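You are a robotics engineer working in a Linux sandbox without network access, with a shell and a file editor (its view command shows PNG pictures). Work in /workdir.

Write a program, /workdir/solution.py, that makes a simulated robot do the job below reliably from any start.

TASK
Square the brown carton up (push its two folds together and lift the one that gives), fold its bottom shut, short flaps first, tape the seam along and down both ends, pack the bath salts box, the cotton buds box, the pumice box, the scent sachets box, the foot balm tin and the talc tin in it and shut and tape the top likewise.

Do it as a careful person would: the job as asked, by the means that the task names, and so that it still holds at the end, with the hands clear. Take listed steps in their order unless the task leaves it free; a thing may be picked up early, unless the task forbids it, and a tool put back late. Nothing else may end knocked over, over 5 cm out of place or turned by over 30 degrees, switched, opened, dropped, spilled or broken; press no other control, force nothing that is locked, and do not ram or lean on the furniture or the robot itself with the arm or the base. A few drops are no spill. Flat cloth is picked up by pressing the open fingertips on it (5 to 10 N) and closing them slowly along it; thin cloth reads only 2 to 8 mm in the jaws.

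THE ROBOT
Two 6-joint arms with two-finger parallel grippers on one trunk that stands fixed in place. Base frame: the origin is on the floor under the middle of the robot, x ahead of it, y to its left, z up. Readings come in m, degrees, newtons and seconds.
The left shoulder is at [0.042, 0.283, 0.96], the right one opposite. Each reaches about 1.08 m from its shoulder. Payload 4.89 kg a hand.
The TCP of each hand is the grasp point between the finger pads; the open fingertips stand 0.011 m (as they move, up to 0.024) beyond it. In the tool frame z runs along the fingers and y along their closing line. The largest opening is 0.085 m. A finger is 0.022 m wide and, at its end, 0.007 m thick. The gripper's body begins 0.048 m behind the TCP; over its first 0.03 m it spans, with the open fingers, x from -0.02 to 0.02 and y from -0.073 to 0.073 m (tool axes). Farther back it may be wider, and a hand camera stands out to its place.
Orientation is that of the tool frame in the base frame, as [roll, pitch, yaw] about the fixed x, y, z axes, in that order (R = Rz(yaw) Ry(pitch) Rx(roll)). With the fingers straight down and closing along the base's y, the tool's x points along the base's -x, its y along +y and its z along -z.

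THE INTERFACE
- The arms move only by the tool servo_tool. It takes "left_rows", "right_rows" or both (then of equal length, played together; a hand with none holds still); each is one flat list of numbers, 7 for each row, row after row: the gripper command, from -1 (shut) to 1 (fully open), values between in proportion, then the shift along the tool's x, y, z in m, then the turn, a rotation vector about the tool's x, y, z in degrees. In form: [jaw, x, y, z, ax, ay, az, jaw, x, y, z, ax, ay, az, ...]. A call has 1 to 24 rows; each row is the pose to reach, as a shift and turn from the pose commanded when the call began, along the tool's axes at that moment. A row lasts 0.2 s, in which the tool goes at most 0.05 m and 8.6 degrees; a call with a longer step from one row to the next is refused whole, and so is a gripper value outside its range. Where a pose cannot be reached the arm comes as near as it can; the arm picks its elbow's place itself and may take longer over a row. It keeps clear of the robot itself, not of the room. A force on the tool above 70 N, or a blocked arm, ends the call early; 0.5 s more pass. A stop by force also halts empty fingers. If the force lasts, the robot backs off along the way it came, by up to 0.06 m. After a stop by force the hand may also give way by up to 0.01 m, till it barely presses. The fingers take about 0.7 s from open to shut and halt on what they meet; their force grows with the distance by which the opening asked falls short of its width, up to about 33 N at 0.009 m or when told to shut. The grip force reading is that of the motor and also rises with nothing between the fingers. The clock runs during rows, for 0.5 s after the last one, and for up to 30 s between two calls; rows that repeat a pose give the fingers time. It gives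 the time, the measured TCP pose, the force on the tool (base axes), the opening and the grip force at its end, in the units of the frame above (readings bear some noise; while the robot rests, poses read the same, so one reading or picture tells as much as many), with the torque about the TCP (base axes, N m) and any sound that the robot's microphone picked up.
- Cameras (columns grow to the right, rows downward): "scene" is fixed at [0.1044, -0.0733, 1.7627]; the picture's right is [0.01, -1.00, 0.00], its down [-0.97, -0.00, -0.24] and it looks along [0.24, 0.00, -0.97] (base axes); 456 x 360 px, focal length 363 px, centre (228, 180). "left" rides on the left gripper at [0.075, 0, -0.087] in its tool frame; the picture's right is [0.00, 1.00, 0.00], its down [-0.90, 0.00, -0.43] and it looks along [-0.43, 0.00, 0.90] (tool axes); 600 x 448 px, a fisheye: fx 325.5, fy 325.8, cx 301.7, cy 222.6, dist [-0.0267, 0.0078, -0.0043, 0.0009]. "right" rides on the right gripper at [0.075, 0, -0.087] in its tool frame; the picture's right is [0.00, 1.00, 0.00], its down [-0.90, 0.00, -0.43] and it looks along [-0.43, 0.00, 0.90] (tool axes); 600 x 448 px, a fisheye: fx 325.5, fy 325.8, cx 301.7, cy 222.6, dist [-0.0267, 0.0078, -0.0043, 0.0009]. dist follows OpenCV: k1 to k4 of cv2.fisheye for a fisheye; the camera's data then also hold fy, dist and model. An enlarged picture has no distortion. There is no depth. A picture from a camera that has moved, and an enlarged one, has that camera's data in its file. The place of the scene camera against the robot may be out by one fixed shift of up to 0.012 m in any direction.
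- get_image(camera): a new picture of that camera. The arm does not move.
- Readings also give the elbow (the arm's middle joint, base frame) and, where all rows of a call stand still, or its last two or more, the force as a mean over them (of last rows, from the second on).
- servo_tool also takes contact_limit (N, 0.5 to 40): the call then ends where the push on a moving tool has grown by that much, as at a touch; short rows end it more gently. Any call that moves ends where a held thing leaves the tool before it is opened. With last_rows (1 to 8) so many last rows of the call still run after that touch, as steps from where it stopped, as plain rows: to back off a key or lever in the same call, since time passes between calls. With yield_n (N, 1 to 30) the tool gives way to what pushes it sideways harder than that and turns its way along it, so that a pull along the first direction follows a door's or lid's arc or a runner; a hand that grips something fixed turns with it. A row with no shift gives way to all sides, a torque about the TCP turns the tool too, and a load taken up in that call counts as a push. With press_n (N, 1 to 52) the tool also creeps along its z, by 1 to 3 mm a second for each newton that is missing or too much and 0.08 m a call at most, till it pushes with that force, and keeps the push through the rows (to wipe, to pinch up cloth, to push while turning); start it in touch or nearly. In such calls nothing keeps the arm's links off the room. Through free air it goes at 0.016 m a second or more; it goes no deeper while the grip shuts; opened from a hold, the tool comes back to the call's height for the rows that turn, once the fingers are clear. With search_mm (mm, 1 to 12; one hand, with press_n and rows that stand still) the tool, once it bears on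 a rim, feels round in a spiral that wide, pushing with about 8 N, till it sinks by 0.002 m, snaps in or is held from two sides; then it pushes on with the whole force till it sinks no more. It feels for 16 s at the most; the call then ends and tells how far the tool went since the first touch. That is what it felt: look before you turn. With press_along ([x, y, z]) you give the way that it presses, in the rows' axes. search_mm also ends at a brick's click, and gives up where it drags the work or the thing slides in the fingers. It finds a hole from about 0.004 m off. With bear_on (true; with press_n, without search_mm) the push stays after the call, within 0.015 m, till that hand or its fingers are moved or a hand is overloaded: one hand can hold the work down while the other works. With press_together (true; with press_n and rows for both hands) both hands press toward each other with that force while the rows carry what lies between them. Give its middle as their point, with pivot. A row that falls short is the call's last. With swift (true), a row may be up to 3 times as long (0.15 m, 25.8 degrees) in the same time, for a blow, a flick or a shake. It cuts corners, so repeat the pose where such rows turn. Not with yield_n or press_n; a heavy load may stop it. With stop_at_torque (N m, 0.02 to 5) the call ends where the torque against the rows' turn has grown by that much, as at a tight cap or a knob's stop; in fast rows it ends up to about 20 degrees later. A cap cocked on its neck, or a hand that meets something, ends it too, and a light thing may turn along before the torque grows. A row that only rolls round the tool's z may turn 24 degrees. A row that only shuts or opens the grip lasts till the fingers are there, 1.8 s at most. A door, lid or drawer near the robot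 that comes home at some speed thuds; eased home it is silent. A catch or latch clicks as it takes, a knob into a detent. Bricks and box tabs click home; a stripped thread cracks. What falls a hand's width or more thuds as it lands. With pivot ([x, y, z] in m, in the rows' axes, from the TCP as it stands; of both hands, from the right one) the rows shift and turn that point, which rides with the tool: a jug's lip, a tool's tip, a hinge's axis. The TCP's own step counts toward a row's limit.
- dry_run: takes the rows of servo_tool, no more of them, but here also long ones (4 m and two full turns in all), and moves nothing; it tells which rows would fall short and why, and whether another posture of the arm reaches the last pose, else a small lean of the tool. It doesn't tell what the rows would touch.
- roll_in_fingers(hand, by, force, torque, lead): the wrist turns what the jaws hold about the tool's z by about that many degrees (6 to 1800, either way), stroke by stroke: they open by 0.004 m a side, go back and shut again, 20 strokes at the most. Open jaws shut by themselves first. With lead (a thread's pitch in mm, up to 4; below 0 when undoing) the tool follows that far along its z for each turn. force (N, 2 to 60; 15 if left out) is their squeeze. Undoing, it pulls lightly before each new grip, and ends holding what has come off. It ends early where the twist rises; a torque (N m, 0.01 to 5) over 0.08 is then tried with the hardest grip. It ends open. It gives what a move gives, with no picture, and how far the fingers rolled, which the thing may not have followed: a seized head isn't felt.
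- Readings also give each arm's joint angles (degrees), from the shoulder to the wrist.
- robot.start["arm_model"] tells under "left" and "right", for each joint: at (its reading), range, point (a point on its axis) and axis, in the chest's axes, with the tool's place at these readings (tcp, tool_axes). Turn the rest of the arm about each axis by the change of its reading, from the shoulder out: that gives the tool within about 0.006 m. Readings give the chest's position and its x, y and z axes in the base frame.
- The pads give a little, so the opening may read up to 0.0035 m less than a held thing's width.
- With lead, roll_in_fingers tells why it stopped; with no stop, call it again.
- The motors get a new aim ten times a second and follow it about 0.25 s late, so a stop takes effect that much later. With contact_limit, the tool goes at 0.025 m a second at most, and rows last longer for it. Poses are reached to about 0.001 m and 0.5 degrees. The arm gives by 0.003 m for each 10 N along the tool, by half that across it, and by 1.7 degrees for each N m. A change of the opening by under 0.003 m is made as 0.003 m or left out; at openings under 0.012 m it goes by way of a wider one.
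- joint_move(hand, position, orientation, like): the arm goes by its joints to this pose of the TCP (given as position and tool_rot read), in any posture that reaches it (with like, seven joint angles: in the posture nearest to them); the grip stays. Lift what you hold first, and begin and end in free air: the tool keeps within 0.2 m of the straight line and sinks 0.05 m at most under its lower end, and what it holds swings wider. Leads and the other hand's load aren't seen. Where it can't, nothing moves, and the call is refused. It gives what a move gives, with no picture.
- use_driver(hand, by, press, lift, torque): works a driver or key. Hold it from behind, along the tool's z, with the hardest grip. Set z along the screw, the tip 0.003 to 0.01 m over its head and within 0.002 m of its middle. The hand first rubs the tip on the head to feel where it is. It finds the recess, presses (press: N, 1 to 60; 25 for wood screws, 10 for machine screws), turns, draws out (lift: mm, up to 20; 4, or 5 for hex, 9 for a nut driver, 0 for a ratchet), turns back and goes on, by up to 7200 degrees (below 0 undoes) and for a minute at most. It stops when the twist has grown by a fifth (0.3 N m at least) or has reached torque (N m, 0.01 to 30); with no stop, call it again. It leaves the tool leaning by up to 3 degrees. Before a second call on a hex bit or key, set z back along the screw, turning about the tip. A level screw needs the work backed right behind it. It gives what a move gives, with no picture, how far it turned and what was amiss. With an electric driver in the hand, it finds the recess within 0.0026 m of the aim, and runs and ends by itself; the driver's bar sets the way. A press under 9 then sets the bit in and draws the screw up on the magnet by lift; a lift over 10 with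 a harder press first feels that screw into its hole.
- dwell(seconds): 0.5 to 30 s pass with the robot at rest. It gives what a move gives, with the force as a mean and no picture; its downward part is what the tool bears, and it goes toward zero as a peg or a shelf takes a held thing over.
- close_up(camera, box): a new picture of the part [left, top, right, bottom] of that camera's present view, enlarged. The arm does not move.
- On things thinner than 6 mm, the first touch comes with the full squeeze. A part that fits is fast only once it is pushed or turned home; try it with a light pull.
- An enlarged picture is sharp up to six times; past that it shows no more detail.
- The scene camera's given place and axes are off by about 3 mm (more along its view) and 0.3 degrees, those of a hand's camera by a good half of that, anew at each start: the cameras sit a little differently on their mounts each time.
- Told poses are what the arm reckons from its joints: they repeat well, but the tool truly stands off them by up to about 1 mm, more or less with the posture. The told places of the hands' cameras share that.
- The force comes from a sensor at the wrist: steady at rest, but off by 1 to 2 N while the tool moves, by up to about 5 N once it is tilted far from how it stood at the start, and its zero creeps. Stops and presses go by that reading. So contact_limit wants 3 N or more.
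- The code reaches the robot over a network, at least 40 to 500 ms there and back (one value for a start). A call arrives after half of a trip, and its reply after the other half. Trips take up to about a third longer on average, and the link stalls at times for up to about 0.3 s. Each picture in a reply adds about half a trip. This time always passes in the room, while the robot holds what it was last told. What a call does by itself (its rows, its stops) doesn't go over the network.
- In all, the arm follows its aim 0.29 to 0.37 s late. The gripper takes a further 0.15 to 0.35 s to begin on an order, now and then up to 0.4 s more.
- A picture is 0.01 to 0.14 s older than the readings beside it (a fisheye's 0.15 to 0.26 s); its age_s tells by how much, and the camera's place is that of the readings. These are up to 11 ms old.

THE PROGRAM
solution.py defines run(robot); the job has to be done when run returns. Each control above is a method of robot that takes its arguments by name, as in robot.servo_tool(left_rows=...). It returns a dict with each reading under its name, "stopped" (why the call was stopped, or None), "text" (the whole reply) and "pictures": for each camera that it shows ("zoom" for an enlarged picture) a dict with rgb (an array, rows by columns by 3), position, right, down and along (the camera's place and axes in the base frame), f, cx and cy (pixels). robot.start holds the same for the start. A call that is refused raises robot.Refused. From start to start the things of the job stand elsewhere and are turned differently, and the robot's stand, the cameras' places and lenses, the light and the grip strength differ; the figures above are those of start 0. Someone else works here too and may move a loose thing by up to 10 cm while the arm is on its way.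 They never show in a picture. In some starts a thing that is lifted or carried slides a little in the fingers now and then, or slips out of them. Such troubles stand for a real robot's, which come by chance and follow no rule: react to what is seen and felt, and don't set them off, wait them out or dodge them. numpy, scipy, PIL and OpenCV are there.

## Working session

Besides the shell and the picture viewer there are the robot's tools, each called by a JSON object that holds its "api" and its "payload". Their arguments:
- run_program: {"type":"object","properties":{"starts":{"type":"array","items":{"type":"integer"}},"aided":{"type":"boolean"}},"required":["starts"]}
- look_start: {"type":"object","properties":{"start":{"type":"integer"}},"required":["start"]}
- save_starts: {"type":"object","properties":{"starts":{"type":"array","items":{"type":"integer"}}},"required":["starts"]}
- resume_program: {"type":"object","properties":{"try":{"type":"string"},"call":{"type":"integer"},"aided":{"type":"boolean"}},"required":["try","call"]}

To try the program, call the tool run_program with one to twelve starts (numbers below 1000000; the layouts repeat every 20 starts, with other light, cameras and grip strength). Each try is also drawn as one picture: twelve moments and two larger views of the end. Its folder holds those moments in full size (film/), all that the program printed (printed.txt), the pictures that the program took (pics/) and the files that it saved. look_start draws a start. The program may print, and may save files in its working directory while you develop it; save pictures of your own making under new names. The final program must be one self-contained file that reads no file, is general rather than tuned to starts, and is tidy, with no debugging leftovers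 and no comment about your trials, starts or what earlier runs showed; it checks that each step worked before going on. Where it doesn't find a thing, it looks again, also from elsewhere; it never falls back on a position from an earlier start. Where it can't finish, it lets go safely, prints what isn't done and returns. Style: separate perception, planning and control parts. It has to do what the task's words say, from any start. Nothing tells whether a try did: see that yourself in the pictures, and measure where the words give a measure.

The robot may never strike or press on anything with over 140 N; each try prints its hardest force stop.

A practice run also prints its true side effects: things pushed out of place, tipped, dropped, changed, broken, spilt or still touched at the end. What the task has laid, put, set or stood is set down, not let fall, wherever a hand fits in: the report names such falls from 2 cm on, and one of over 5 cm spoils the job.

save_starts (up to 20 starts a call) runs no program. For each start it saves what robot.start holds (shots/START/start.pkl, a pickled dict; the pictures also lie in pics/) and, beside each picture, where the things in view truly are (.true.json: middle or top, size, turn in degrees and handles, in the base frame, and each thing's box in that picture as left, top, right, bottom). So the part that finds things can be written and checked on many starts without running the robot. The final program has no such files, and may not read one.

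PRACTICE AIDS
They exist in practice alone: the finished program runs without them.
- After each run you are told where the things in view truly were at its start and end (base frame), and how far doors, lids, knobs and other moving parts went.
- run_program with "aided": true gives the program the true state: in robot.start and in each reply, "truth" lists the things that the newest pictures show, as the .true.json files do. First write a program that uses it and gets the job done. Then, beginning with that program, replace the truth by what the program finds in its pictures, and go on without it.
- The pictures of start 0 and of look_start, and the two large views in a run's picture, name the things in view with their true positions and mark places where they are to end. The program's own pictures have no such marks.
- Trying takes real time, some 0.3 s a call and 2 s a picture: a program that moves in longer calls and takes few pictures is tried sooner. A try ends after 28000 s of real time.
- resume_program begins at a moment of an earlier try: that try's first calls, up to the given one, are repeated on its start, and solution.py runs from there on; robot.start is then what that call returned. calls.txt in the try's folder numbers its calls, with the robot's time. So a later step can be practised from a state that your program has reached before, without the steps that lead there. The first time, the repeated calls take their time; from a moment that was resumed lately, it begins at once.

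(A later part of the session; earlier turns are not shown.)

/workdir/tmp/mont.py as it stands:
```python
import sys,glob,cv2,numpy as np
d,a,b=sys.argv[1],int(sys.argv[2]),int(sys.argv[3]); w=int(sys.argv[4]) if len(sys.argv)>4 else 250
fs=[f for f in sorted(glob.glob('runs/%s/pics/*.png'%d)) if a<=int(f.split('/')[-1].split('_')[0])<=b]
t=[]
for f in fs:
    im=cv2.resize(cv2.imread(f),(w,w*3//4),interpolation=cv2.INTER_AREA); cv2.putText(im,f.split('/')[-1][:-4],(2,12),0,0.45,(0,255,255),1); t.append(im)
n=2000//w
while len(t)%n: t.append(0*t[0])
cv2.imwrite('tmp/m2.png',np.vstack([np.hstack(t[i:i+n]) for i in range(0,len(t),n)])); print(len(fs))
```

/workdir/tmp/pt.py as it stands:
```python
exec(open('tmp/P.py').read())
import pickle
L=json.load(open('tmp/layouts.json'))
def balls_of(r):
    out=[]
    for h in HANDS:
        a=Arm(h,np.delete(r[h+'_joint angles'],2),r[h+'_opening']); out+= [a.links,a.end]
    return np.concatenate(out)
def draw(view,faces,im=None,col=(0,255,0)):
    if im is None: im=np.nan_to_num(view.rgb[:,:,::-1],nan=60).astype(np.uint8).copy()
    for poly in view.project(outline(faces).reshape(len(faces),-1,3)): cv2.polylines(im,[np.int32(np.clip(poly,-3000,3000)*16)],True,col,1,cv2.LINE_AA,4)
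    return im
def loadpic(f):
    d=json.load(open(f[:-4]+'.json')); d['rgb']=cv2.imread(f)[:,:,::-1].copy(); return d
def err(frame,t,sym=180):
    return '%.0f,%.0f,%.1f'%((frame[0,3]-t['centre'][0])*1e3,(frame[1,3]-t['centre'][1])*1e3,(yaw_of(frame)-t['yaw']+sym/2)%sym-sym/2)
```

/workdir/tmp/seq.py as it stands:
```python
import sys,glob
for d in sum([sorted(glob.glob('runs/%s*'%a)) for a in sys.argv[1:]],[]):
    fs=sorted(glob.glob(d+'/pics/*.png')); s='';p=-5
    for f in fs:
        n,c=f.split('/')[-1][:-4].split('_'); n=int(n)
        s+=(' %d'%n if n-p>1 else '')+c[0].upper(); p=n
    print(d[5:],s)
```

{"api": "run_program", "payload": {"starts": [180,181,182,183,184,185,186,187,188,189,190,191]}}

```text
start 180: the program ran to its end; ended at 1143 s after 464 calls; force stops 0; side effects: none; picture: runs/099_start180/film.png
truly, at the start (base frame, m): brown carton middle [0.395, 0.16, 0.75], turned -90.0 degrees; bath salts box middle [0.402, -0.156, 0.766], turned 8.0 degrees; brown carton inside top [0.35, 0.16, 0.826], turned -90.0 degrees; cotton buds box middle [0.517, -0.175, 0.764], turned -55.0 degrees; pumice box middle [0.257, -0.283, 0.762], turned -91.0 degrees; scent sachets box middle [0.416, -0.312, 0.763], turned -7.0 degrees; foot balm tin middle [0.334, -0.293, 0.763], turned -70.0 degrees; talc tin middle [0.291, -0.203, 0.767], turned 19.0 degrees; carton leaflet middle [0.724, -0.065, 0.873], turned -88.0 degrees; brown carton right top flap middle [0.48, -0.025, 0.752], turned to -0.0 degrees (shut 90.0, open 0.0); brown carton left top flap middle [0.48, 0.195, 0.756], turned to 0.0 degrees (shut 90.0, open 0.0); brown carton back top flap middle [0.484, 0.01, 0.759], turned to 0.0 degrees (shut 90.0, open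 0.0); brown carton right wall middle [0.395, -0.025, 0.752], turned to 2.0 degrees (shut 90.0, open 0.0); brown carton front top flap middle [0.484, 0.16, 0.75], turned to 0.0 degrees (shut 90.0, open 0.0); red tape gun middle [0.407, 0.422, 0.777], turned -2.0 degrees; brown carton back wall middle [0.395, 0.01, 0.759], turned to 178.0 degrees (shut 90.0, open 0.0)
truly, at the end (base frame, m): brown carton middle [0.505, 0.113, 0.8], turned -110.0 degrees
truly, parts that move: brown carton right top flap turns from 90 (shut) to 0 (open) degrees: -0 at the start, -0 to 106.9 on the way, 89.9 at the end; brown carton left top flap turns from 90 (shut) to 0 (open) degrees: 0 at the start, 0 to 108.4 on the way, 89.9 at the end; brown carton back top flap turns from 90 (shut) to 0 (open) degrees: 0 at the start, -0.5 to 90.3 on the way, 90.2 at the end; brown carton right wall turns from 90 (shut) to 0 (open) degrees: 2 at the start, 2 to 127.5 on the way, 89.9 at the end; brown carton front top flap turns from 90 (shut) to 0 (open) degrees: 0 at the start, 0 to 90.3 on the way, 90.3 at the end; brown carton back wall turns from 90 (shut) to 0 (open) degrees: 178 at the start, 52.5 to 178 on the way, 90.1 at the end; brown carton left wall turns from 90 (shut) to 0 (open) degrees: 2 at the start, 2 to 127.5 on the way, 89.9 at the end; brown carton left bottom flap turns from 90 (shut) to 0 (open) degrees: 0 at the start, 0 to 144.7 on the way, 89.7 at the end

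start 181: the program ran to its end; ended at 1058 s after 447 calls; force stops 0; side effects: none; picture: runs/099_start181/film.png
truly, at the start (base frame, m): bath salts box middle [0.575, -0.178, 0.766], turned 7.0 degrees; brown carton inside top [0.402, 0.269, 0.826], turned -102.0 degrees; cotton buds box middle [0.588, -0.09, 0.764], turned -13.0 degrees; pumice box middle [0.469, -0.166, 0.762], turned -143.0 degrees; scent sachets box middle [0.416, -0.062, 0.763], turned -156.0 degrees; foot balm tin middle [0.3, -0.179, 0.763], turned -42.0 degrees; talc tin middle [0.314, -0.077, 0.767], turned -19.0 degrees; brown carton left top flap middle [0.536, 0.278, 0.756], turned to 0.0 degrees (shut 90.0, open 0.0); brown carton left wall middle [0.453, 0.295, 0.756], turned to 2.0 degrees (shut 90.0, open 0.0); brown carton front top flap middle [0.533, 0.242, 0.75], turned to 0.0 degrees (shut 90.0, open 0.0); brown carton right top flap middle [0.492, 0.062, 0.752], turned to -0.0 degrees (shut 90.0, open 0.0); brown carton left bottom flap middle [0.37, 0.312, 0.756], turned to 0.0 degrees (shut 90.0, open 0.0); brown carton back top flap middle [0.503, 0.095, 0.759], turned to 0.0 degrees (shut 90.0, open 0.0); red tape gun middle [0.457, 0.522, 0.777], turned -2.0 degrees; brown carton front bottom flap middle [0.359, 0.278, 0.75], turned to 0.0 degrees (shut 90.0, open 0.0); packing board middle [0.455, 0.195, 0.744], turned -90.0 degrees
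truly, at the end (base frame, m): brown carton middle [0.549, 0.203, 0.8], turned -113.0 degrees
truly, parts that move: brown carton left top flap turns from 90 (shut) to 0 (open) degrees: 0 at the start, 0 to 108.1 on the way, 89.9 at the end; brown carton left wall turns from 90 (shut) to 0 (open) degrees: 2 at the start, 2 to 127.1 on the way, 88.1 at the end; brown carton front top flap turns from 90 (shut) to 0 (open) degrees: 0 at the start, -2.3 to 90.3 on the way, 90.3 at the end; brown carton right top flap turns from 90 (shut) to 0 (open) degrees: -0 at the start, -0 to 107.9 on the way, 89.9 at the end; brown carton left bottom flap turns from 90 (shut) to 0 (open) degrees: 0 at the start, 0 to 142.8 on the way, 89.7 at the end; brown carton back top flap turns from 90 (shut) to 0 (open) degrees: 0 at the start, -0.4 to 90.3 on the way, 90.2 at the end; brown carton front bottom flap turns from 90 (shut) to 0 (open) degrees: 0 at the start, 0 to 90.3 on the way, 90 at the end; brown carton right bottom flap turns from 90 (shut) to 0 (open) degrees: -0 at the start, -0 to 137.8 on the way, 89.8 at the end

start 182: the program ran to its end; ended at 1110 s after 438 calls; force stops 0; side effects: none; picture: runs/099_start182/film.png
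truly, at the start (base frame, m): bath salts box middle [0.484, -0.267, 0.766], turned -39.0 degrees; brown carton inside top [0.679, 0.183, 0.826], turned -135.0 degrees; cotton buds box middle [0.564, -0.158, 0.764], turned -135.0 degrees; pumice box middle [0.414, -0.166, 0.762], turned -135.0 degrees; scent sachets box middle [0.49, -0.09, 0.763], turned -135.0 degrees; foot balm tin middle [0.328, -0.047, 0.763], turned 80.0 degrees; talc tin middle [0.381, 0.025, 0.767], turned 13.0 degrees; carton leaflet middle [0.769, -0.246, 0.873], turned -142.0 degrees; brown carton left bottom flap middle [0.675, 0.237, 0.756], turned to 0.0 degrees (shut 90.0, open 0.0); brown carton front bottom flap middle [0.648, 0.215, 0.75], turned to 0.0 degrees (shut 90.0, open 0.0); brown carton left wall middle [0.736, 0.177, 0.756], turned to 2.0 degrees (shut 90.0, open 0.0); red tape gun middle [0.904, 0.329, 0.777], turned -47.0 degrees; brown carton back bottom flap middle [0.542, 0.109, 0.759], turned to 0.0 degrees (shut 90.0, open 0.0); packing board middle [0.672, 0.099, 0.744], turned -135.0 degrees; brown carton left top flap middle [0.796, 0.117, 0.756], turned to 0.0 degrees (shut 90.0, open 0.0); brown carton right top flap middle [0.64, -0.039, 0.752], turned to -0.0 degrees (shut 90.0, open 0.0)
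truly, at the end (base frame, m): brown carton middle [0.735, 0.054, 0.8], turned -127.0 degrees
truly, parts that move: brown carton left bottom flap turns from 90 (shut) to 0 (open) degrees: 0 at the start, 0 to 140.7 on the way, 89.7 at the end; brown carton front bottom flap turns from 90 (shut) to 0 (open) degrees: 0 at the start, 0 to 90.3 on the way, 90 at the end; brown carton left wall turns from 90 (shut) to 0 (open) degrees: 2 at the start, 2 to 126.8 on the way, 88.3 at the end; brown carton back bottom flap turns from 90 (shut) to 0 (open) degrees: 0 at the start, 0 to 90.3 on the way, 90 at the end; brown carton left top flap turns from 90 (shut) to 0 (open) degrees: 0 at the start, 0 to 107.5 on the way, 89.9 at the end; brown carton right top flap turns from 90 (shut) to 0 (open) degrees: -0 at the start, -0 to 106.6 on the way, 89.9 at the end; brown carton back top flap turns from 90 (shut) to 0 (open) degrees: 0 at the start, -0.1 to 90.3 on the way, 90.2 at the end; brown carton right wall turns from 90 (shut) to 0 (open) degrees: 2 at the start, 2 to 89.5 on the way, 88.3 at the end

start 183: the program ran to its end; ended at 1176 s after 513 calls; force stops 0; side effects: none; picture: runs/099_start183/film.png
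truly, at the start (base frame, m): brown carton middle [0.434, 0.177, 0.75], turned 78.0 degrees; bath salts box middle [0.449, -0.197, 0.766], turned 78.0 degrees; brown carton inside top [0.478, 0.168, 0.826], turned 78.0 degrees; cotton buds box middle [0.56, -0.063, 0.764], turned -90.0 degrees; pumice box middle [0.364, -0.115, 0.762], turned 131.0 degrees; scent sachets box middle [0.447, -0.004, 0.763], turned 41.0 degrees; foot balm tin middle [0.356, -0.213, 0.763], turned 165.0 degrees; talc tin middle [0.34, -0.031, 0.767], turned -25.0 degrees; brown carton back bottom flap middle [0.552, 0.305, 0.759], turned to 0.0 degrees (shut 90.0, open 0.0); brown carton back wall middle [0.465, 0.324, 0.759], turned to 178.0 degrees (shut 90.0, open 0.0); red tape gun middle [0.456, 0.522, 0.777], turned -2.0 degrees; brown carton back top flap middle [0.378, 0.342, 0.759], turned to 0.0 degrees (shut 90.0, open 0.0); carton leaflet middle [0.751, -0.001, 0.873], turned -88.0 degrees; packing board middle [0.455, 0.195, 0.744], turned -90.0 degrees; brown carton front bottom flap middle [0.521, 0.159, 0.75], turned to 0.0 degrees (shut 90.0, open 0.0); brown carton left bottom flap middle [0.51, 0.125, 0.756], turned to 0.0 degrees (shut 90.0, open 0.0)
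truly, at the end (base frame, m): brown carton middle [0.419, 0.194, 0.8], turned 60.0 degrees
truly, parts that move: brown carton back bottom flap turns from 90 (shut) to 0 (open) degrees: 0 at the start, 0 to 90.3 on the way, 90 at the end; brown carton back wall turns from 90 (shut) to 0 (open) degrees: 178 at the start, 52.9 to 178 on the way, 92.2 at the end; brown carton back top flap turns from 90 (shut) to 0 (open) degrees: 0 at the start, -0.4 to 90.3 on the way, 90.2 at the end; brown carton front bottom flap turns from 90 (shut) to 0 (open) degrees: 0 at the start, 0 to 90.3 on the way, 90 at the end; brown carton left bottom flap turns from 90 (shut) to 0 (open) degrees: 0 at the start, 0 to 140.6 on the way, 89.7 at the end; brown carton right wall turns from 90 (shut) to 0 (open) degrees: 2 at the start, 2 to 90.5 on the way, 87.8 at the end; brown carton right top flap turns from 90 (shut) to 0 (open) degrees: -0 at the start, -0 to 109.3 on the way, 89.9 at the end; brown carton left top flap turns from 90 (shut) to 0 (open) degrees: 0 at the start, 0 to 108.9 on the way, 89.9 at the end

start 184: the program ran to its end; ended at 1104 s after 470 calls; force stops 0; side effects: none; picture: runs/099_start184/film.png
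truly, at the start (base frame, m): bath salts box middle [0.421, -0.182, 0.766], turned -122.0 degrees; brown carton inside top [0.5, 0.26, 0.826], turned -90.0 degrees; cotton buds box middle [0.66, -0.063, 0.764], turned -90.0 degrees; pumice box middle [0.752, -0.21, 0.759], turned 4.0 degrees; scent sachets box middle [0.575, -0.073, 0.763], turned -54.0 degrees; foot balm tin middle [0.536, -0.159, 0.763], turned 0.0 degrees; talc tin middle [0.421, -0.085, 0.767], turned -34.0 degrees; brown carton left wall middle [0.545, 0.295, 0.756], turned to 2.0 degrees (shut 90.0, open 0.0); brown carton left bottom flap middle [0.46, 0.295, 0.756], turned to 0.0 degrees (shut 90.0, open 0.0); brown carton left top flap middle [0.63, 0.295, 0.756], turned to 0.0 degrees (shut 90.0, open 0.0); brown carton front bottom flap middle [0.456, 0.26, 0.75], turned to 0.0 degrees (shut 90.0, open 0.0); brown carton front top flap middle [0.634, 0.26, 0.75], turned to 0.0 degrees (shut 90.0, open 0.0); packing board middle [0.555, 0.195, 0.744], turned -90.0 degrees; red tape gun middle [0.557, 0.522, 0.777], turned -2.0 degrees; brown carton back wall middle [0.545, 0.11, 0.759], turned to 178.0 degrees (shut 90.0, open 0.0); brown carton back bottom flap middle [0.456, 0.11, 0.759], turned to 0.0 degrees (shut 90.0, open 0.0)
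truly, at the end (base frame, m): brown carton middle [0.564, 0.172, 0.8], turned -112.0 degrees
truly, parts that move: brown carton left wall turns from 90 (shut) to 0 (open) degrees: 2 at the start, 2 to 127 on the way, 88.1 at the end; brown carton left bottom flap turns from 90 (shut) to 0 (open) degrees: 0 at the start, 0 to 136.9 on the way, 89.7 at the end; brown carton left top flap turns from 90 (shut) to 0 (open) degrees: 0 at the start, 0 to 109.2 on the way, 89.9 at the end; brown carton front bottom flap turns from 90 (shut) to 0 (open) degrees: 0 at the start, 0 to 90.3 on the way, 90 at the end; brown carton front top flap turns from 90 (shut) to 0 (open) degrees: 0 at the start, -2.1 to 90.3 on the way, 90.2 at the end; brown carton back wall turns from 90 (shut) to 0 (open) degrees: 178 at the start, 53 to 178 on the way, 91.9 at the end; brown carton back bottom flap turns from 90 (shut) to 0 (open) degrees: 0 at the start, 0 to 90.3 on the way, 90 at the end; brown carton right wall turns from 90 (shut) to 0 (open) degrees: 2 at the start, 2 to 127 on the way, 88.1 at the end

start 185: the program ran to its end; ended at 1002 s after 430 calls; force stops 0; side effects: none; picture: runs/099_start185/film.png
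truly, at the start (base frame, m): bath salts box middle [0.525, -0.189, 0.766], turned -170.0 degrees; brown carton inside top [0.4, 0.255, 0.826], turned -90.0 degrees; cotton buds box middle [0.557, -0.069, 0.764], turned -90.0 degrees; pumice box middle [0.43, -0.219, 0.762], turned 6.0 degrees; scent sachets box middle [0.437, -0.064, 0.763], turned 82.0 degrees; foot balm tin middle [0.399, -0.153, 0.763], turned 80.0 degrees; talc tin middle [0.367, -0.079, 0.767], turned -113.0 degrees; brown carton right top flap middle [0.528, 0.069, 0.752], turned to -0.0 degrees (shut 90.0, open 0.0); carton leaflet middle [0.771, 0.047, 0.873], turned -97.0 degrees; brown carton left top flap middle [0.53, 0.289, 0.756], turned to 0.0 degrees (shut 90.0, open 0.0); brown carton back top flap middle [0.532, 0.104, 0.759], turned to 0.0 degrees (shut 90.0, open 0.0); brown carton right wall middle [0.443, 0.069, 0.752], turned to 2.0 degrees (shut 90.0, open 0.0); brown carton front top flap middle [0.533, 0.254, 0.75], turned to 0.0 degrees (shut 90.0, open 0.0); brown carton back wall middle [0.443, 0.105, 0.759], turned to 178.0 degrees (shut 90.0, open 0.0); brown carton left wall middle [0.445, 0.29, 0.756], turned to 2.0 degrees (shut 90.0, open 0.0); red tape gun middle [0.458, 0.516, 0.777], turned -2.0 degrees
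truly, at the end (base frame, m): brown carton middle [0.559, 0.219, 0.8], turned -103.0 degrees
truly, parts that move: brown carton right top flap turns from 90 (shut) to 0 (open) degrees: -0 at the start, -0 to 108.3 on the way, 89.9 at the end; brown carton left top flap turns from 90 (shut) to 0 (open) degrees: 0 at the start, 0 to 109.2 on the way, 89.9 at the end; brown carton back top flap turns from 90 (shut) to 0 (open) degrees: 0 at the start, -2.2 to 90.3 on the way, 90.2 at the end; brown carton right wall turns from 90 (shut) to 0 (open) degrees: 2 at the start, 2 to 127.1 on the way, 87.5 at the end; brown carton front top flap turns from 90 (shut) to 0 (open) degrees: 0 at the start, -0.9 to 90.3 on the way, 90.2 at the end; brown carton back wall turns from 90 (shut) to 0 (open) degrees: 178 at the start, 52.9 to 178 on the way, 92.5 at the end; brown carton left wall turns from 90 (shut) to 0 (open) degrees: 2 at the start, 2 to 127.1 on the way, 87.5 at the end; brown carton left bottom flap turns from 90 (shut) to 0 (open) degrees: 0 at the start, 0 to 135.5 on the way, 89.7 at the end

start 186: the program ran to its end; ended at 1603 s after 630 calls; force stops 0; side effects: none; picture: runs/099_start186/film.png
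truly, at the start (base frame, m): bath salts box middle [0.469, -0.231, 0.766], turned -136.0 degrees; brown carton inside top [0.672, 0.185, 0.826], turned -136.0 degrees; cotton buds box middle [0.528, -0.156, 0.764], turned 157.0 degrees; pumice box middle [0.409, -0.111, 0.762], turned 133.0 degrees; scent sachets box middle [0.477, -0.084, 0.763], turned -136.0 degrees; foot balm tin middle [0.301, -0.061, 0.763], turned -108.0 degrees; talc tin middle [0.43, 0.003, 0.767], turned 89.0 degrees; carton leaflet middle [0.776, -0.24, 0.873], turned -136.0 degrees; brown carton back top flap middle [0.656, -0.015, 0.759], turned to 0.0 degrees (shut 90.0, open 0.0); brown carton left bottom flap middle [0.669, 0.239, 0.756], turned to 0.0 degrees (shut 90.0, open 0.0); brown carton front bottom flap middle [0.641, 0.217, 0.75], turned to 0.0 degrees (shut 90.0, open 0.0); brown carton back wall middle [0.595, 0.049, 0.759], turned to 178.0 degrees (shut 90.0, open 0.0); brown carton left wall middle [0.728, 0.178, 0.756], turned to 2.0 degrees (shut 90.0, open 0.0); red tape gun middle [0.899, 0.326, 0.777], turned -48.0 degrees; packing board middle [0.663, 0.101, 0.744], turned -136.0 degrees; brown carton front top flap middle [0.764, 0.089, 0.75], turned to 0.0 degrees (shut 90.0, open 0.0)
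truly, at the end (base frame, m): brown carton middle [0.709, -0.003, 0.8], turned -137.0 degrees; pumice box middle [0.707, 0.103, 0.805], turned -136.0 degrees
truly, parts that move: brown carton back top flap turns from 90 (shut) to 0 (open) degrees: 0 at the start, 0 to 90.3 on the way, 50.1 at the end; brown carton left bottom flap turns from 90 (shut) to 0 (open) degrees: 0 at the start, 0 to 136.3 on the way, 89.7 at the end; brown carton front bottom flap turns from 90 (shut) to 0 (open) degrees: 0 at the start, 0 to 90.3 on the way, 90 at the end; brown carton back wall turns from 90 (shut) to 0 (open) degrees: 178 at the start, 53 to 178 on the way, 91.6 at the end; brown carton left wall turns from 90 (shut) to 0 (open) degrees: 2 at the start, 2 to 127 on the way, 88.4 at the end; brown carton front top flap turns from 90 (shut) to 0 (open) degrees: 0 at the start, -0.5 to 90.3 on the way, 50.4 at the end; brown carton left top flap turns from 90 (shut) to 0 (open) degrees: 0 at the start, 0 to 108.4 on the way, 88.2 at the end; brown carton right top flap turns from 90 (shut) to 0 (open) degrees: -0 at the start, -0 to 108.7 on the way, 88.2 at the end
Stopped: the tape gun is not to be seen. Not done: tape the top; put the tape gun back.
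Not packed: nothing.

start 187: the program ran to its end; ended at 1313 s after 529 calls; force stops 0; side effects: none; picture: runs/099_start187/film.png
truly, at the start (base frame, m): bath salts box middle [0.61, -0.262, 0.766], turned -36.0 degrees; brown carton inside top [0.821, 0.184, 0.826], turned -135.0 degrees; cotton buds box middle [0.721, -0.166, 0.764], turned -162.0 degrees; pumice box middle [0.555, -0.166, 0.762], turned -135.0 degrees; scent sachets box middle [0.62, -0.104, 0.763], turned 43.0 degrees; foot balm tin middle [0.452, -0.105, 0.763], turned -150.0 degrees; talc tin middle [0.514, -0.025, 0.767], turned -125.0 degrees; carton leaflet middle [0.898, -0.279, 0.873], turned -136.0 degrees; brown carton back bottom flap middle [0.683, 0.109, 0.759], turned to 0.0 degrees (shut 90.0, open 0.0); brown carton right wall middle [0.721, 0.021, 0.752], turned to 2.0 degrees (shut 90.0, open 0.0); brown carton right bottom flap middle [0.661, 0.081, 0.752], turned to -0.0 degrees (shut 90.0, open 0.0); brown carton back top flap middle [0.809, -0.017, 0.759], turned to 0.0 degrees (shut 90.0, open 0.0); brown carton back wall middle [0.746, 0.046, 0.759], turned to 178.0 degrees (shut 90.0, open 0.0); brown carton front bottom flap middle [0.789, 0.215, 0.75], turned to 0.0 degrees (shut 90.0, open 0.0); brown carton left bottom flap middle [0.817, 0.237, 0.756], turned to 0.0 degrees (shut 90.0, open 0.0)
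truly, at the end (base frame, m): brown carton middle [0.764, -0.021, 0.8], turned -135.0 degrees
truly, parts that move: brown carton back bottom flap turns from 90 (shut) to 0 (open) degrees: 0 at the start, 0 to 90.3 on the way, 90 at the end; brown carton right wall turns from 90 (shut) to 0 (open) degrees: 2 at the start, 2 to 90 on the way, 89.6 at the end; brown carton right bottom flap turns from 90 (shut) to 0 (open) degrees: -0 at the start, -0 to 144 on the way, 89.7 at the end; brown carton back top flap turns from 90 (shut) to 0 (open) degrees: 0 at the start, 0 to 90.3 on the way, 90.2 at the end; brown carton back wall turns from 90 (shut) to 0 (open) degrees: 178 at the start, 52.9 to 178 on the way, 90.4 at the end; brown carton front bottom flap turns from 90 (shut) to 0 (open) degrees: 0 at the start, 0 to 90.3 on the way, 90 at the end; brown carton left bottom flap turns from 90 (shut) to 0 (open) degrees: 0 at the start, 0 to 135.7 on the way, 89.7 at the end; brown carton left wall turns from 90 (shut) to 0 (open) degrees: 2 at the start, 2 to 127.1 on the way, 89.6 at the end

start 188: the program ran to its end; ended at 1035 s after 448 calls; force stops 0; side effects: none; picture: runs/099_start188/film.png
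truly, at the start (base frame, m): bath salts box middle [0.56, -0.175, 0.766], turned -90.0 degrees; brown carton inside top [0.4, 0.26, 0.826], turned -90.0 degrees; cotton buds box middle [0.586, -0.091, 0.764], turned -16.0 degrees; pumice box middle [0.441, -0.165, 0.762], turned -19.0 degrees; scent sachets box middle [0.443, -0.041, 0.763], turned 87.0 degrees; foot balm tin middle [0.336, -0.14, 0.763], turned -166.0 degrees; talc tin middle [0.319, -0.063, 0.767], turned 115.0 degrees; carton leaflet middle [0.745, 0.04, 0.873], turned -92.0 degrees; brown carton right top flap middle [0.53, 0.075, 0.752], turned to -0.0 degrees (shut 90.0, open 0.0); brown carton right wall middle [0.445, 0.075, 0.752], turned to 2.0 degrees (shut 90.0, open 0.0); brown carton back top flap middle [0.534, 0.11, 0.759], turned to 0.0 degrees (shut 90.0, open 0.0); brown carton left top flap middle [0.53, 0.295, 0.756], turned to 0.0 degrees (shut 90.0, open 0.0); brown carton back wall middle [0.445, 0.11, 0.759], turned to 178.0 degrees (shut 90.0, open 0.0); brown carton left wall middle [0.445, 0.295, 0.756], turned to 2.0 degrees (shut 90.0, open 0.0); brown carton front top flap middle [0.534, 0.26, 0.75], turned to 0.0 degrees (shut 90.0, open 0.0); red tape gun middle [0.457, 0.522, 0.777], turned -2.0 degrees
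truly, at the end (base frame, m): brown carton middle [0.559, 0.229, 0.8], turned -103.0 degrees
truly, parts that move: brown carton right top flap turns from 90 (shut) to 0 (open) degrees: -0 at the start, -0 to 108.2 on the way, 89.9 at the end; brown carton right wall turns from 90 (shut) to 0 (open) degrees: 2 at the start, 2 to 127.1 on the way, 87.7 at the end; brown carton back top flap turns from 90 (shut) to 0 (open) degrees: 0 at the start, -1 to 90.3 on the way, 90.2 at the end; brown carton left top flap turns from 90 (shut) to 0 (open) degrees: 0 at the start, 0 to 108.8 on the way, 89.9 at the end; brown carton back wall turns from 90 (shut) to 0 (open) degrees: 178 at the start, 52.9 to 178 on the way, 92.3 at the end; brown carton left wall turns from 90 (shut) to 0 (open) degrees: 2 at the start, 2 to 127.1 on the way, 87.7 at the end; brown carton front top flap turns from 90 (shut) to 0 (open) degrees: 0 at the start, 0 to 90.3 on the way, 90.2 at the end; brown carton left bottom flap turns from 90 (shut) to 0 (open) degrees: 0 at the start, 0 to 136.6 on the way, 89.7 at the end

start 189: the program ran to its end; ended at 1368 s after 532 calls; force stops 0; side effects: none; picture: runs/099_start189/film.png
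truly, at the start (base frame, m): bath salts box middle [0.593, -0.14, 0.766], turned -94.0 degrees; brown carton inside top [0.4, 0.31, 0.826], turned -90.0 degrees; cotton buds box middle [0.553, 0.015, 0.764], turned 14.0 degrees; pumice box middle [0.503, -0.125, 0.762], turned 130.0 degrees; scent sachets box middle [0.457, 0.002, 0.763], turned -81.0 degrees; foot balm tin middle [0.368, -0.151, 0.763], turned 144.0 degrees; talc tin middle [0.296, -0.069, 0.767], turned -173.0 degrees; brown carton left wall middle [0.445, 0.345, 0.756], turned to 2.0 degrees (shut 90.0, open 0.0); brown carton left top flap middle [0.53, 0.345, 0.756], turned to 0.0 degrees (shut 90.0, open 0.0); brown carton front top flap middle [0.534, 0.31, 0.75], turned to 0.0 degrees (shut 90.0, open 0.0); brown carton left bottom flap middle [0.36, 0.345, 0.756], turned to 0.0 degrees (shut 90.0, open 0.0); red tape gun middle [0.457, 0.572, 0.777], turned -2.0 degrees; brown carton front bottom flap middle [0.356, 0.31, 0.75], turned to 0.0 degrees (shut 90.0, open 0.0); packing board middle [0.455, 0.245, 0.744], turned -90.0 degrees; carton leaflet middle [0.763, 0.105, 0.873], turned -97.0 degrees; brown carton right top flap middle [0.53, 0.125, 0.752], turned to -0.0 degrees (shut 90.0, open 0.0)
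truly, at the end (base frame, m): brown carton middle [0.524, 0.086, 0.8], turned -121.0 degrees
truly, parts that move: brown carton left wall turns from 90 (shut) to 0 (open) degrees: 2 at the start, 2 to 127.4 on the way, 89.4 at the end; brown carton left top flap turns from 90 (shut) to 0 (open) degrees: 0 at the start, 0 to 107.3 on the way, 89.9 at the end; brown carton front top flap turns from 90 (shut) to 0 (open) degrees: 0 at the start, -1.7 to 90.3 on the way, 90.3 at the end; brown carton left bottom flap turns from 90 (shut) to 0 (open) degrees: 0 at the start, 0 to 139.8 on the way, 89.7 at the end; brown carton front bottom flap turns from 90 (shut) to 0 (open) degrees: 0 at the start, 0 to 90.3 on the way, 90 at the end; brown carton right top flap turns from 90 (shut) to 0 (open) degrees: -0 at the start, -0 to 108.8 on the way, 90 at the end; brown carton right wall turns from 90 (shut) to 0 (open) degrees: 2 at the start, 2 to 127.4 on the way, 89.4 at the end; brown carton right bottom flap turns from 90 (shut) to 0 (open) degrees: -0 at the start, -0 to 139 on the way, 89.7 at the end

start 190: the program ran to its end; ended at 1077 s after 435 calls; force stops 0; side effects: none; picture: runs/099_start190/film.png
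truly, at the start (base frame, m): bath salts box middle [0.473, -0.216, 0.766], turned -43.0 degrees; brown carton inside top [0.674, 0.177, 0.826], turned -135.0 degrees; cotton buds box middle [0.556, -0.163, 0.764], turned -135.0 degrees; pumice box middle [0.406, -0.171, 0.762], turned -135.0 degrees; scent sachets box middle [0.489, -0.104, 0.763], turned -135.0 degrees; foot balm tin middle [0.348, -0.113, 0.763], turned -65.0 degrees; talc tin middle [0.367, -0.025, 0.767], turned -127.0 degrees; brown carton right top flap middle [0.633, -0.045, 0.752], turned to -0.0 degrees (shut 90.0, open 0.0); brown carton back top flap middle [0.661, -0.023, 0.759], turned to 0.0 degrees (shut 90.0, open 0.0); brown carton right wall middle [0.573, 0.015, 0.752], turned to 2.0 degrees (shut 90.0, open 0.0); brown carton back bottom flap middle [0.536, 0.103, 0.759], turned to 0.0 degrees (shut 90.0, open 0.0); brown carton back wall middle [0.598, 0.04, 0.759], turned to 178.0 degrees (shut 90.0, open 0.0); brown carton front bottom flap middle [0.643, 0.209, 0.75], turned to 0.0 degrees (shut 90.0, open 0.0); brown carton right bottom flap middle [0.514, 0.076, 0.752], turned to -0.0 degrees (shut 90.0, open 0.0); carton leaflet middle [0.794, -0.25, 0.873], turned -132.0 degrees; brown carton left bottom flap middle [0.67, 0.231, 0.756], turned to 0.0 degrees (shut 90.0, open 0.0)
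truly, at the end (base frame, m): brown carton middle [0.733, 0.048, 0.8], turned -127.0 degrees
truly, parts that move: brown carton right top flap turns from 90 (shut) to 0 (open) degrees: -0 at the start, -0 to 108.5 on the way, 89.9 at the end; brown carton back top flap turns from 90 (shut) to 0 (open) degrees: 0 at the start, 0 to 90.3 on the way, 90.2 at the end; brown carton right wall turns from 90 (shut) to 0 (open) degrees: 2 at the start, 2 to 89.6 on the way, 88.4 at the end; brown carton back bottom flap turns from 90 (shut) to 0 (open) degrees: 0 at the start, 0 to 90.3 on the way, 90 at the end; brown carton back wall turns from 90 (shut) to 0 (open) degrees: 178 at the start, 53.2 to 178 on the way, 91.6 at the end; brown carton front bottom flap turns from 90 (shut) to 0 (open) degrees: 0 at the start, 0 to 90.3 on the way, 90 at the end; brown carton right bottom flap turns from 90 (shut) to 0 (open) degrees: -0 at the start, -0 to 141.5 on the way, 89.7 at the end; brown carton left bottom flap turns from 90 (shut) to 0 (open) degrees: 0 at the start, 0 to 138.1 on the way, 89.7 at the end

start 191: the program ran to its end; ended at 1160 s after 470 calls; force stops 0; side effects: none; picture: runs/099_start191/film.png
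truly, at the start (base frame, m): brown carton middle [0.493, 0.252, 0.75], turned -90.0 degrees; bath salts box middle [0.611, -0.182, 0.766], turned -90.0 degrees; brown carton inside top [0.448, 0.252, 0.826], turned -90.0 degrees; cotton buds box middle [0.642, -0.088, 0.764], turned -172.0 degrees; pumice box middle [0.544, -0.204, 0.762], turned 79.0 degrees; scent sachets box middle [0.51, -0.075, 0.763], turned -90.0 degrees; foot balm tin middle [0.439, -0.196, 0.763], turned -57.0 degrees; talc tin middle [0.415, -0.046, 0.767], turned 51.0 degrees; red tape gun middle [0.503, 0.514, 0.777], turned -2.0 degrees; brown carton left top flap middle [0.578, 0.288, 0.756], turned to 0.0 degrees (shut 90.0, open 0.0); brown carton left wall middle [0.493, 0.287, 0.756], turned to 2.0 degrees (shut 90.0, open 0.0); brown carton front top flap middle [0.582, 0.253, 0.75], turned to 0.0 degrees (shut 90.0, open 0.0); brown carton right top flap middle [0.579, 0.068, 0.752], turned to -0.0 degrees (shut 90.0, open 0.0); brown carton right wall middle [0.494, 0.067, 0.752], turned to 2.0 degrees (shut 90.0, open 0.0); brown carton back top flap middle [0.583, 0.103, 0.759], turned to 0.0 degrees (shut 90.0, open 0.0); carton leaflet middle [0.828, 0.061, 0.873], turned -92.0 degrees
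truly, at the end (base frame, m): brown carton middle [0.573, 0.199, 0.8], turned -113.0 degrees
truly, parts that move: brown carton left top flap turns from 90 (shut) to 0 (open) degrees: 0 at the start, 0 to 107.6 on the way, 89.9 at the end; brown carton left wall turns from 90 (shut) to 0 (open) degrees: 2 at the start, 2 to 126.8 on the way, 87.5 at the end; brown carton front top flap turns from 90 (shut) to 0 (open) degrees: 0 at the start, -0.5 to 90.3 on the way, 90.2 at the end; brown carton right top flap turns from 90 (shut) to 0 (open) degrees: -0 at the start, -0 to 108 on the way, 89.9 at the end; brown carton right wall turns from 90 (shut) to 0 (open) degrees: 2 at the start, 2 to 126.8 on the way, 87.5 at the end; brown carton back top flap turns from 90 (shut) to 0 (open) degrees: 0 at the start, -0.6 to 90.3 on the way, 90.2 at the end; brown carton left bottom flap turns from 90 (shut) to 0 (open) degrees: 0 at the start, 0 to 137.1 on the way, 89.7 at the end; brown carton front bottom flap turns from 90 (shut) to 0 (open) degrees: 0 at the start, 0 to 90.3 on the way, 90 at the end
```

```bash
cd /workdir; python3 tmp/ends2.py 099; cp tmp/m2.png tmp/m4.png; python3 tmp/seq.py 099; wc -c runs/099_*/printed.txt | grep -v "^ *0"
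```

```text
099_start180  0LRS 4S 6LR 10LR 14LR 26LR 33S 44LR 51SLR 66LR 73SLR 81LR 86SLR 102LR 105L 109L 114SLR 126LR 129L 134L 137L 145LSLR 194L 206LR 209LR 213L 215L 221SLR 233LR 239SLR 250LR 255L 261SLR 272R 277LR 280R 283R 285LR 288LR 291R 299SLR 311R 319SLR 331L 338SLR 351L 358SLR 371L 378SLR 390SLR 397LR 401SLR 414LR 418L 422L 424L 428L 431L 438LSLR 488L 501LR 504LR 507L 509L
099_start181  0LRS 3S 5LR 9LR 13L 15L 18LR 31LR 36S 47LR 52SLR 63LR 68SLR 80LR 85SLR 93LR 97SLR 115LR 120L 122L 124L 129L 132L 140LSLR 192L 204LR 207LR 210L 212L 218SLR 229LR 235SLR 246LR 249R 257SLR 268R 275SLR 287L 295SLR 308L 315SLR 327L 335SLR 347L 353SLR 367SLR 374LR 378SLR 391LR 396L 398L 400L 404L 407L 413LSLR 463L 475LR 478L 480L 483LR 486L 488L
099_start182  0LRS 4S 7LR 11LR 15LR 30LR 35S 46LR 51SLR 65LR 70SLR 79LR 85SLR 102LR 107L 110L 112L 117L 120L 128LSLR 183L 196LR 200LR 203L 205L 211SLR 223LR 231SLR 242LR 247L 253SLR 266L 273SLR 287L 294SLR 305L 313SLR 324L 331SLR 342L 348SLR 361SLR 368LR 373SLR 389LR 393L 395L 397L 401L 404L 411LSLR 464L 476LR 479LR 483L 485L
099_start183  0LRS 4S 6LR 10LR 14LR 28LR 42LR 56LR 60LR 63LR 67LR 75S 84LR 92SLR 106LR 112SLR 120LR 124SLR 139LR 144L 146L 148L 153L 156L 165LSLR 217L 230LR 233LR 236L 238L 243SLR 254LR 260SLR 270LR 274LR 280R 287SLR 299R 306LR 309R 311R 313LR 317LR 321R 323R 326L 333SLR 346L 353SLR 365L 373SLR 385L 392SLR 404L 410SLR 423SLR 430LR 433SLR 446LR 450L 453L 457SLR 468LR 471L 475L 478L 484LSLR 538L 549LR 552LR 555L 557L
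099_start184  0LRS 4S 6LR 10LR 14LR 27LR 34S 45LR 52SLR 66LR 72SLR 80LR 86SLR 103LR 106L 109L 111L 115L 119L 127LSLR 182L 195LR 199LR 202L 205L 211SLR 222LR 227SLR 237LR 242R 250SLR 262R 269SLR 281R 289SLR 301R 309SLR 320R 328SLR 340L 347SLR 360SLR 367LR 371SLR 384LR 389L 391L 393L 397L 400L 407LSLR 456L 464LR 467L 469L 471LR 474LR 479L 481L 484L 488L 491L 499L 502L 506LR 509LR 512L 514L
099_start185  0LRS 4S 6LR 10LR 14LR 27LR 32S 43LR 50SLR 65LR 72SLR 81LR 85SLR 101LR 105L 109L 111L 116L 119L 130LSLR 177L 190LR 193LR 196L 198L 203SLR 214LR 221SLR 232LR 237L 243SLR 255R 262SLR 274R 282SLR 293R 300SLR 312L 320SLR 331L 338SLR 351SLR 358LR 362SLR 375LR 380L 382L 384L 388L 391L 402LSLR 453L 465LR 468LR 472L 474L
099_start186  0LRS 4S 6L 8R 10LR 15LR 30LR 35S 46LR 51SLR 67LR 74SLR 83LR 89SLR 107LR 111L 114L 116L 120L 124L 133LSLR 181L 194LR 198LR 201L 204L 210SLR 222LR 228SLR 240LR 247L 253SLR 264L 271SLR 285L 292SLR 303L 310SLR 322L 330SLR 341L 347SLR 359SLR 366LR 371SLR 389LR 392L 394L 399SLR 410LR 413L 417L 420L 425LR 429LR 432LR 435L 437L 439LR 442LR 447R 450R 454L 457L 459LR 463LR 469R 472R 475LR 479LR 482LR 485L 487L 489LR 493LR 498R 501R 505LR 508LR 511R 513R 515LR 518LR 521R 523R 526LR 529LR 534LR 538L 541L 543LR 547LR 550R 552R 555LR 558LR 561R 564R 568LR 571LR 575L 577L 579LR 582LR 588LR 591L 594L 596LR 599LR 604R 606R 609LR 612LR 618R 620R 622LR 626LR 632R 635R 637LR 640LR 643LR 649R 651R 653LR 656LR 659R 661R 665LR 668LR 671R 673R 675LR 678LR 682R 684R
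099_start187  0LRS 3S 6LR 10LR 15L 18L 22R 25R 27R 30R 33LR 48LR 63LR 71LR 76LR 80R 82R 85LR 99LR 112LR 118S 126LR 132SLR 143LR 149SLR 157LR 160SLR 177LR 181L 184L 190SLR 201LR 205L 209L 212L 219LSLR 267L 280LR 284LR 288L 290L 294SLR 305LR 311SLR 323LR 328L 335SLR 346L 353SLR 364L 372SLR 384L 391SLR 403R 411SLR 423L 429SLR 443SLR 450LR 456SLR 470LR 474L 476L 482SLR 492LR 495L 499L 502L 508LSLR 556L 569LR 574LR 577L 579L
099_start188  0LRS 4S 6LR 10LR 14LR 28LR 33S 44LR 51SLR 66LR 73SLR 82LR 86SLR 102LR 106L 109L 111L 116L 119L 127LSLR 185L 199LR 202LR 205L 207L 212SLR 223LR 229SLR 239LR 245R 252SLR 263R 268LR 271R 274R 276LR 279LR 283R 289SLR 301L 308SLR 319R 326SLR 338L 346SLR 358L 364SLR 377SLR 384LR 388SLR 401LR 406L 408L 410L 414L 417L 425LSLR 471L 483LR 486LR 489L 491L
099_start189  0LRS 4S 6LR 10LR 14LR 29LR 34S 45LR 52SLR 63LR 69SLR 78LR 84SLR 101LR 105L 108L 113SLR 125LR 128L 133L 136L 144LSLR 192L 205LR 208LR 211L 213L 218SLR 230LR 235SLR 246LR 249R 256SLR 267R 275SLR 287L 297LR 300R 302R 306LR 310LR 313R 316R 322SLR 334LR 337R 344SLR 356R 362SLR 374L 383LR 387LR 392LR 396R 398R 401R 403R 405R 411SLR 423L 429SLR 442SLR 449LR 455SLR 471LR 476L 478L 483SLR 494LR 498L 502L 505L 514LSLR 559L 571LR 574LR 577L 579L
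099_start190  0LRS 4S 6L 8R 10LR 14LR 28LR 33S 44LR 49SLR 64LR 69SLR 78LR 84SLR 102LR 106L 109L 111L 115L 119L 133LSLR 184L 196LR 201LR 204L 206L 211SLR 225LR 229SLR 239LR 244L 250SLR 263L 270SLR 281L 290SLR 302L 310SLR 321L 329SLR 341L 348SLR 360SLR 367LR 372SLR 388LR 392L 394L 396L 400L 403L 413LSLR 463L 474LR 477LR 480L 482L
099_start191  0LRS 4S 6LR 10LR 15R 19R 22LR 36LR 43S 54LR 61SLR 75LR 81SLR 89LR 93SLR 111LR 116L 118L 120L 125L 128LL 148LR 151LR 154LR 158L 160L 164L 168L 171L 179LSLR 229L 242LR 245LR 249L 251L 256SLR 266LR 272SLR 283LR 288R 295SLR 307L 315SLR 326L 333SLR 344R 352SLR 364L 371SLR 383L 389SLR 403SLR 410LR 414SLR 427LR 431L 435L 437L 441L 444L 451LSLR 497L 510LR 513LR 516L 518L
109 runs/099_start186/printed.txt
109 total
```

View /workdir/tmp/m4.png

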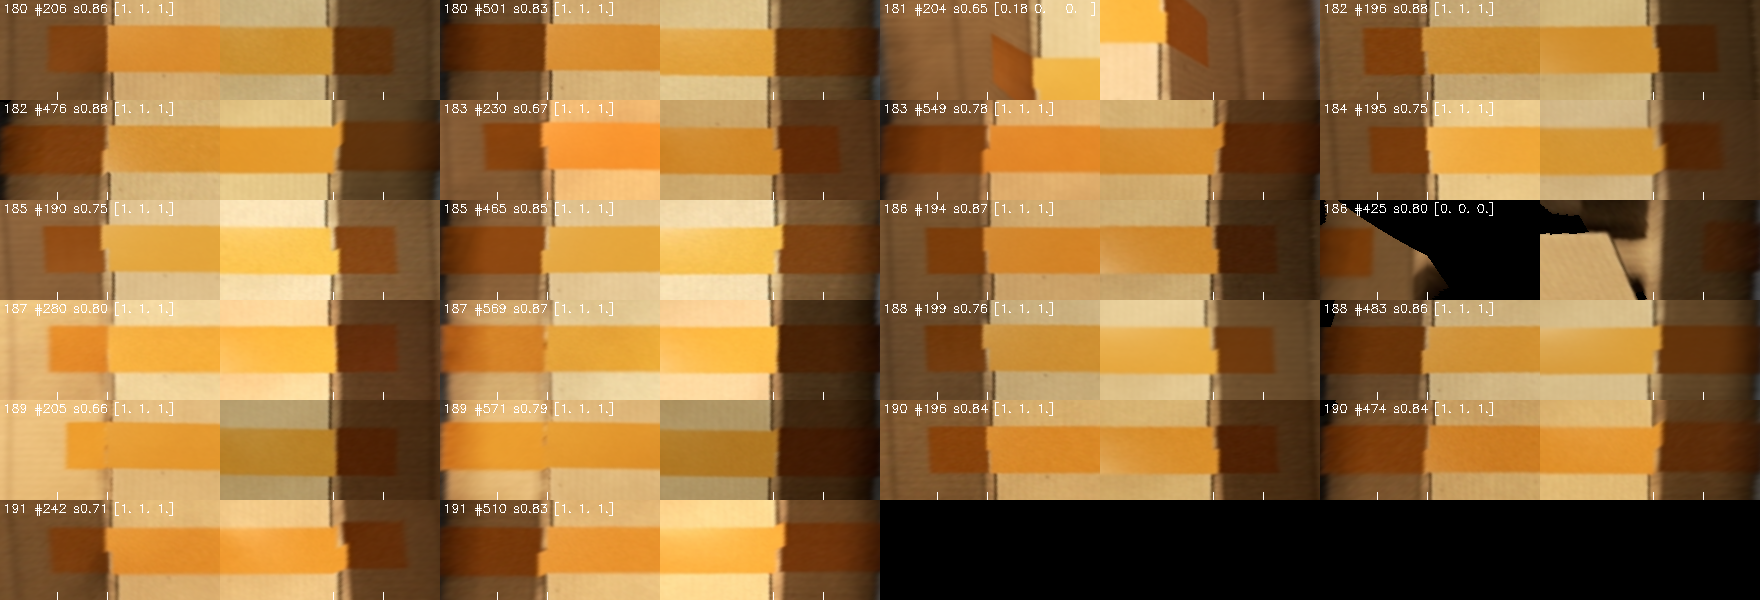

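View /workdir/runs/099_start186/film.png

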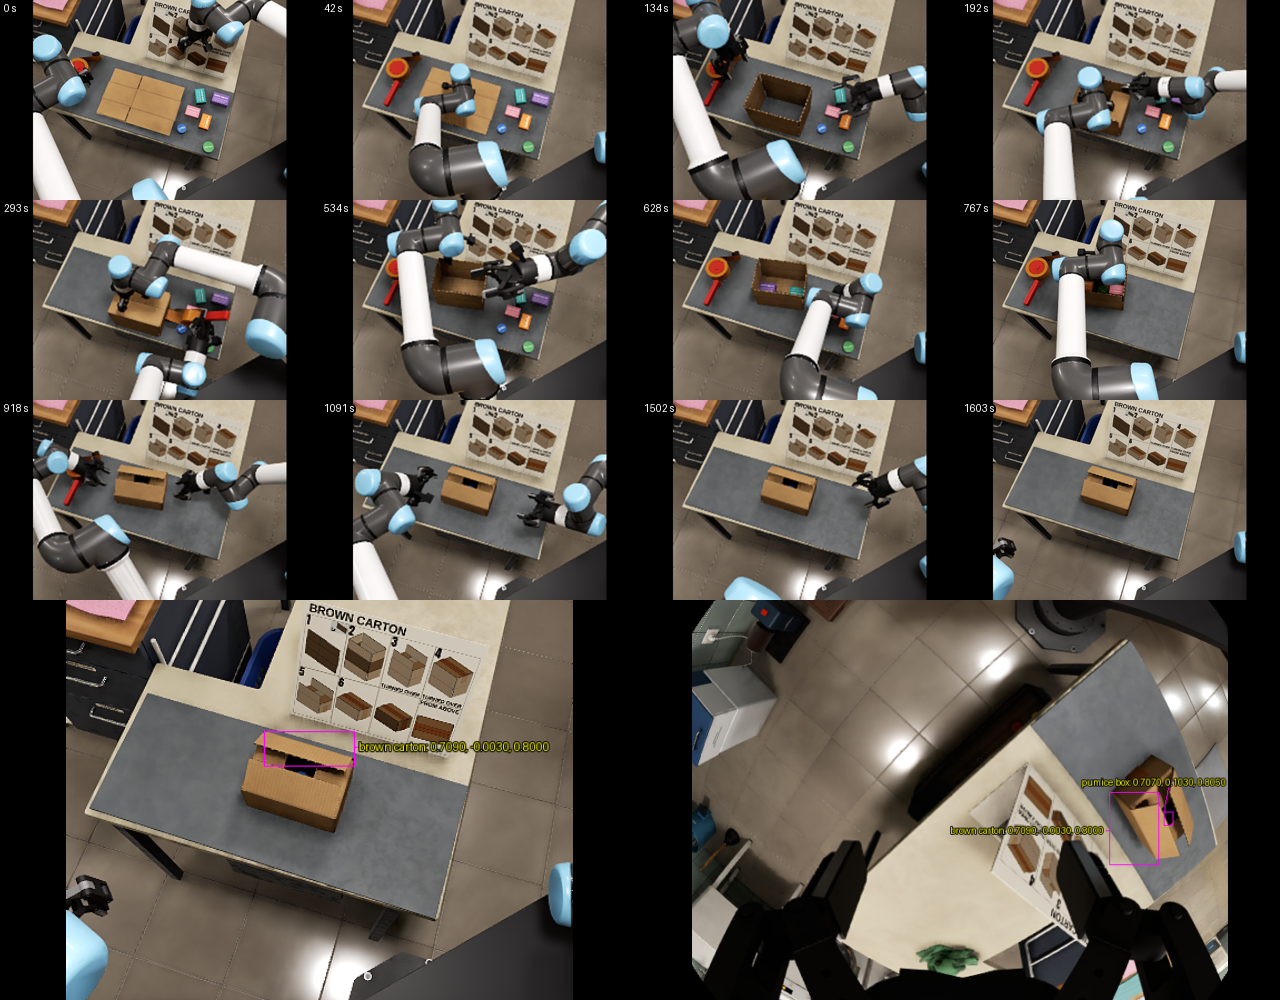

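```bash
cd /workdir && cmp solution.py tmp/solution_v22_final.py && echo same && wc solution.py && python3 tmp/mont.py 099_start186 417 432 400; cat runs/099_start186/printed.txt | tail -20
```

```text
same
  2483  15586 127995 solution.py
7
Stopped: the tape gun is not to be seen. Not done: tape the top; put the tape gun back.
Not packed: nothing.
```

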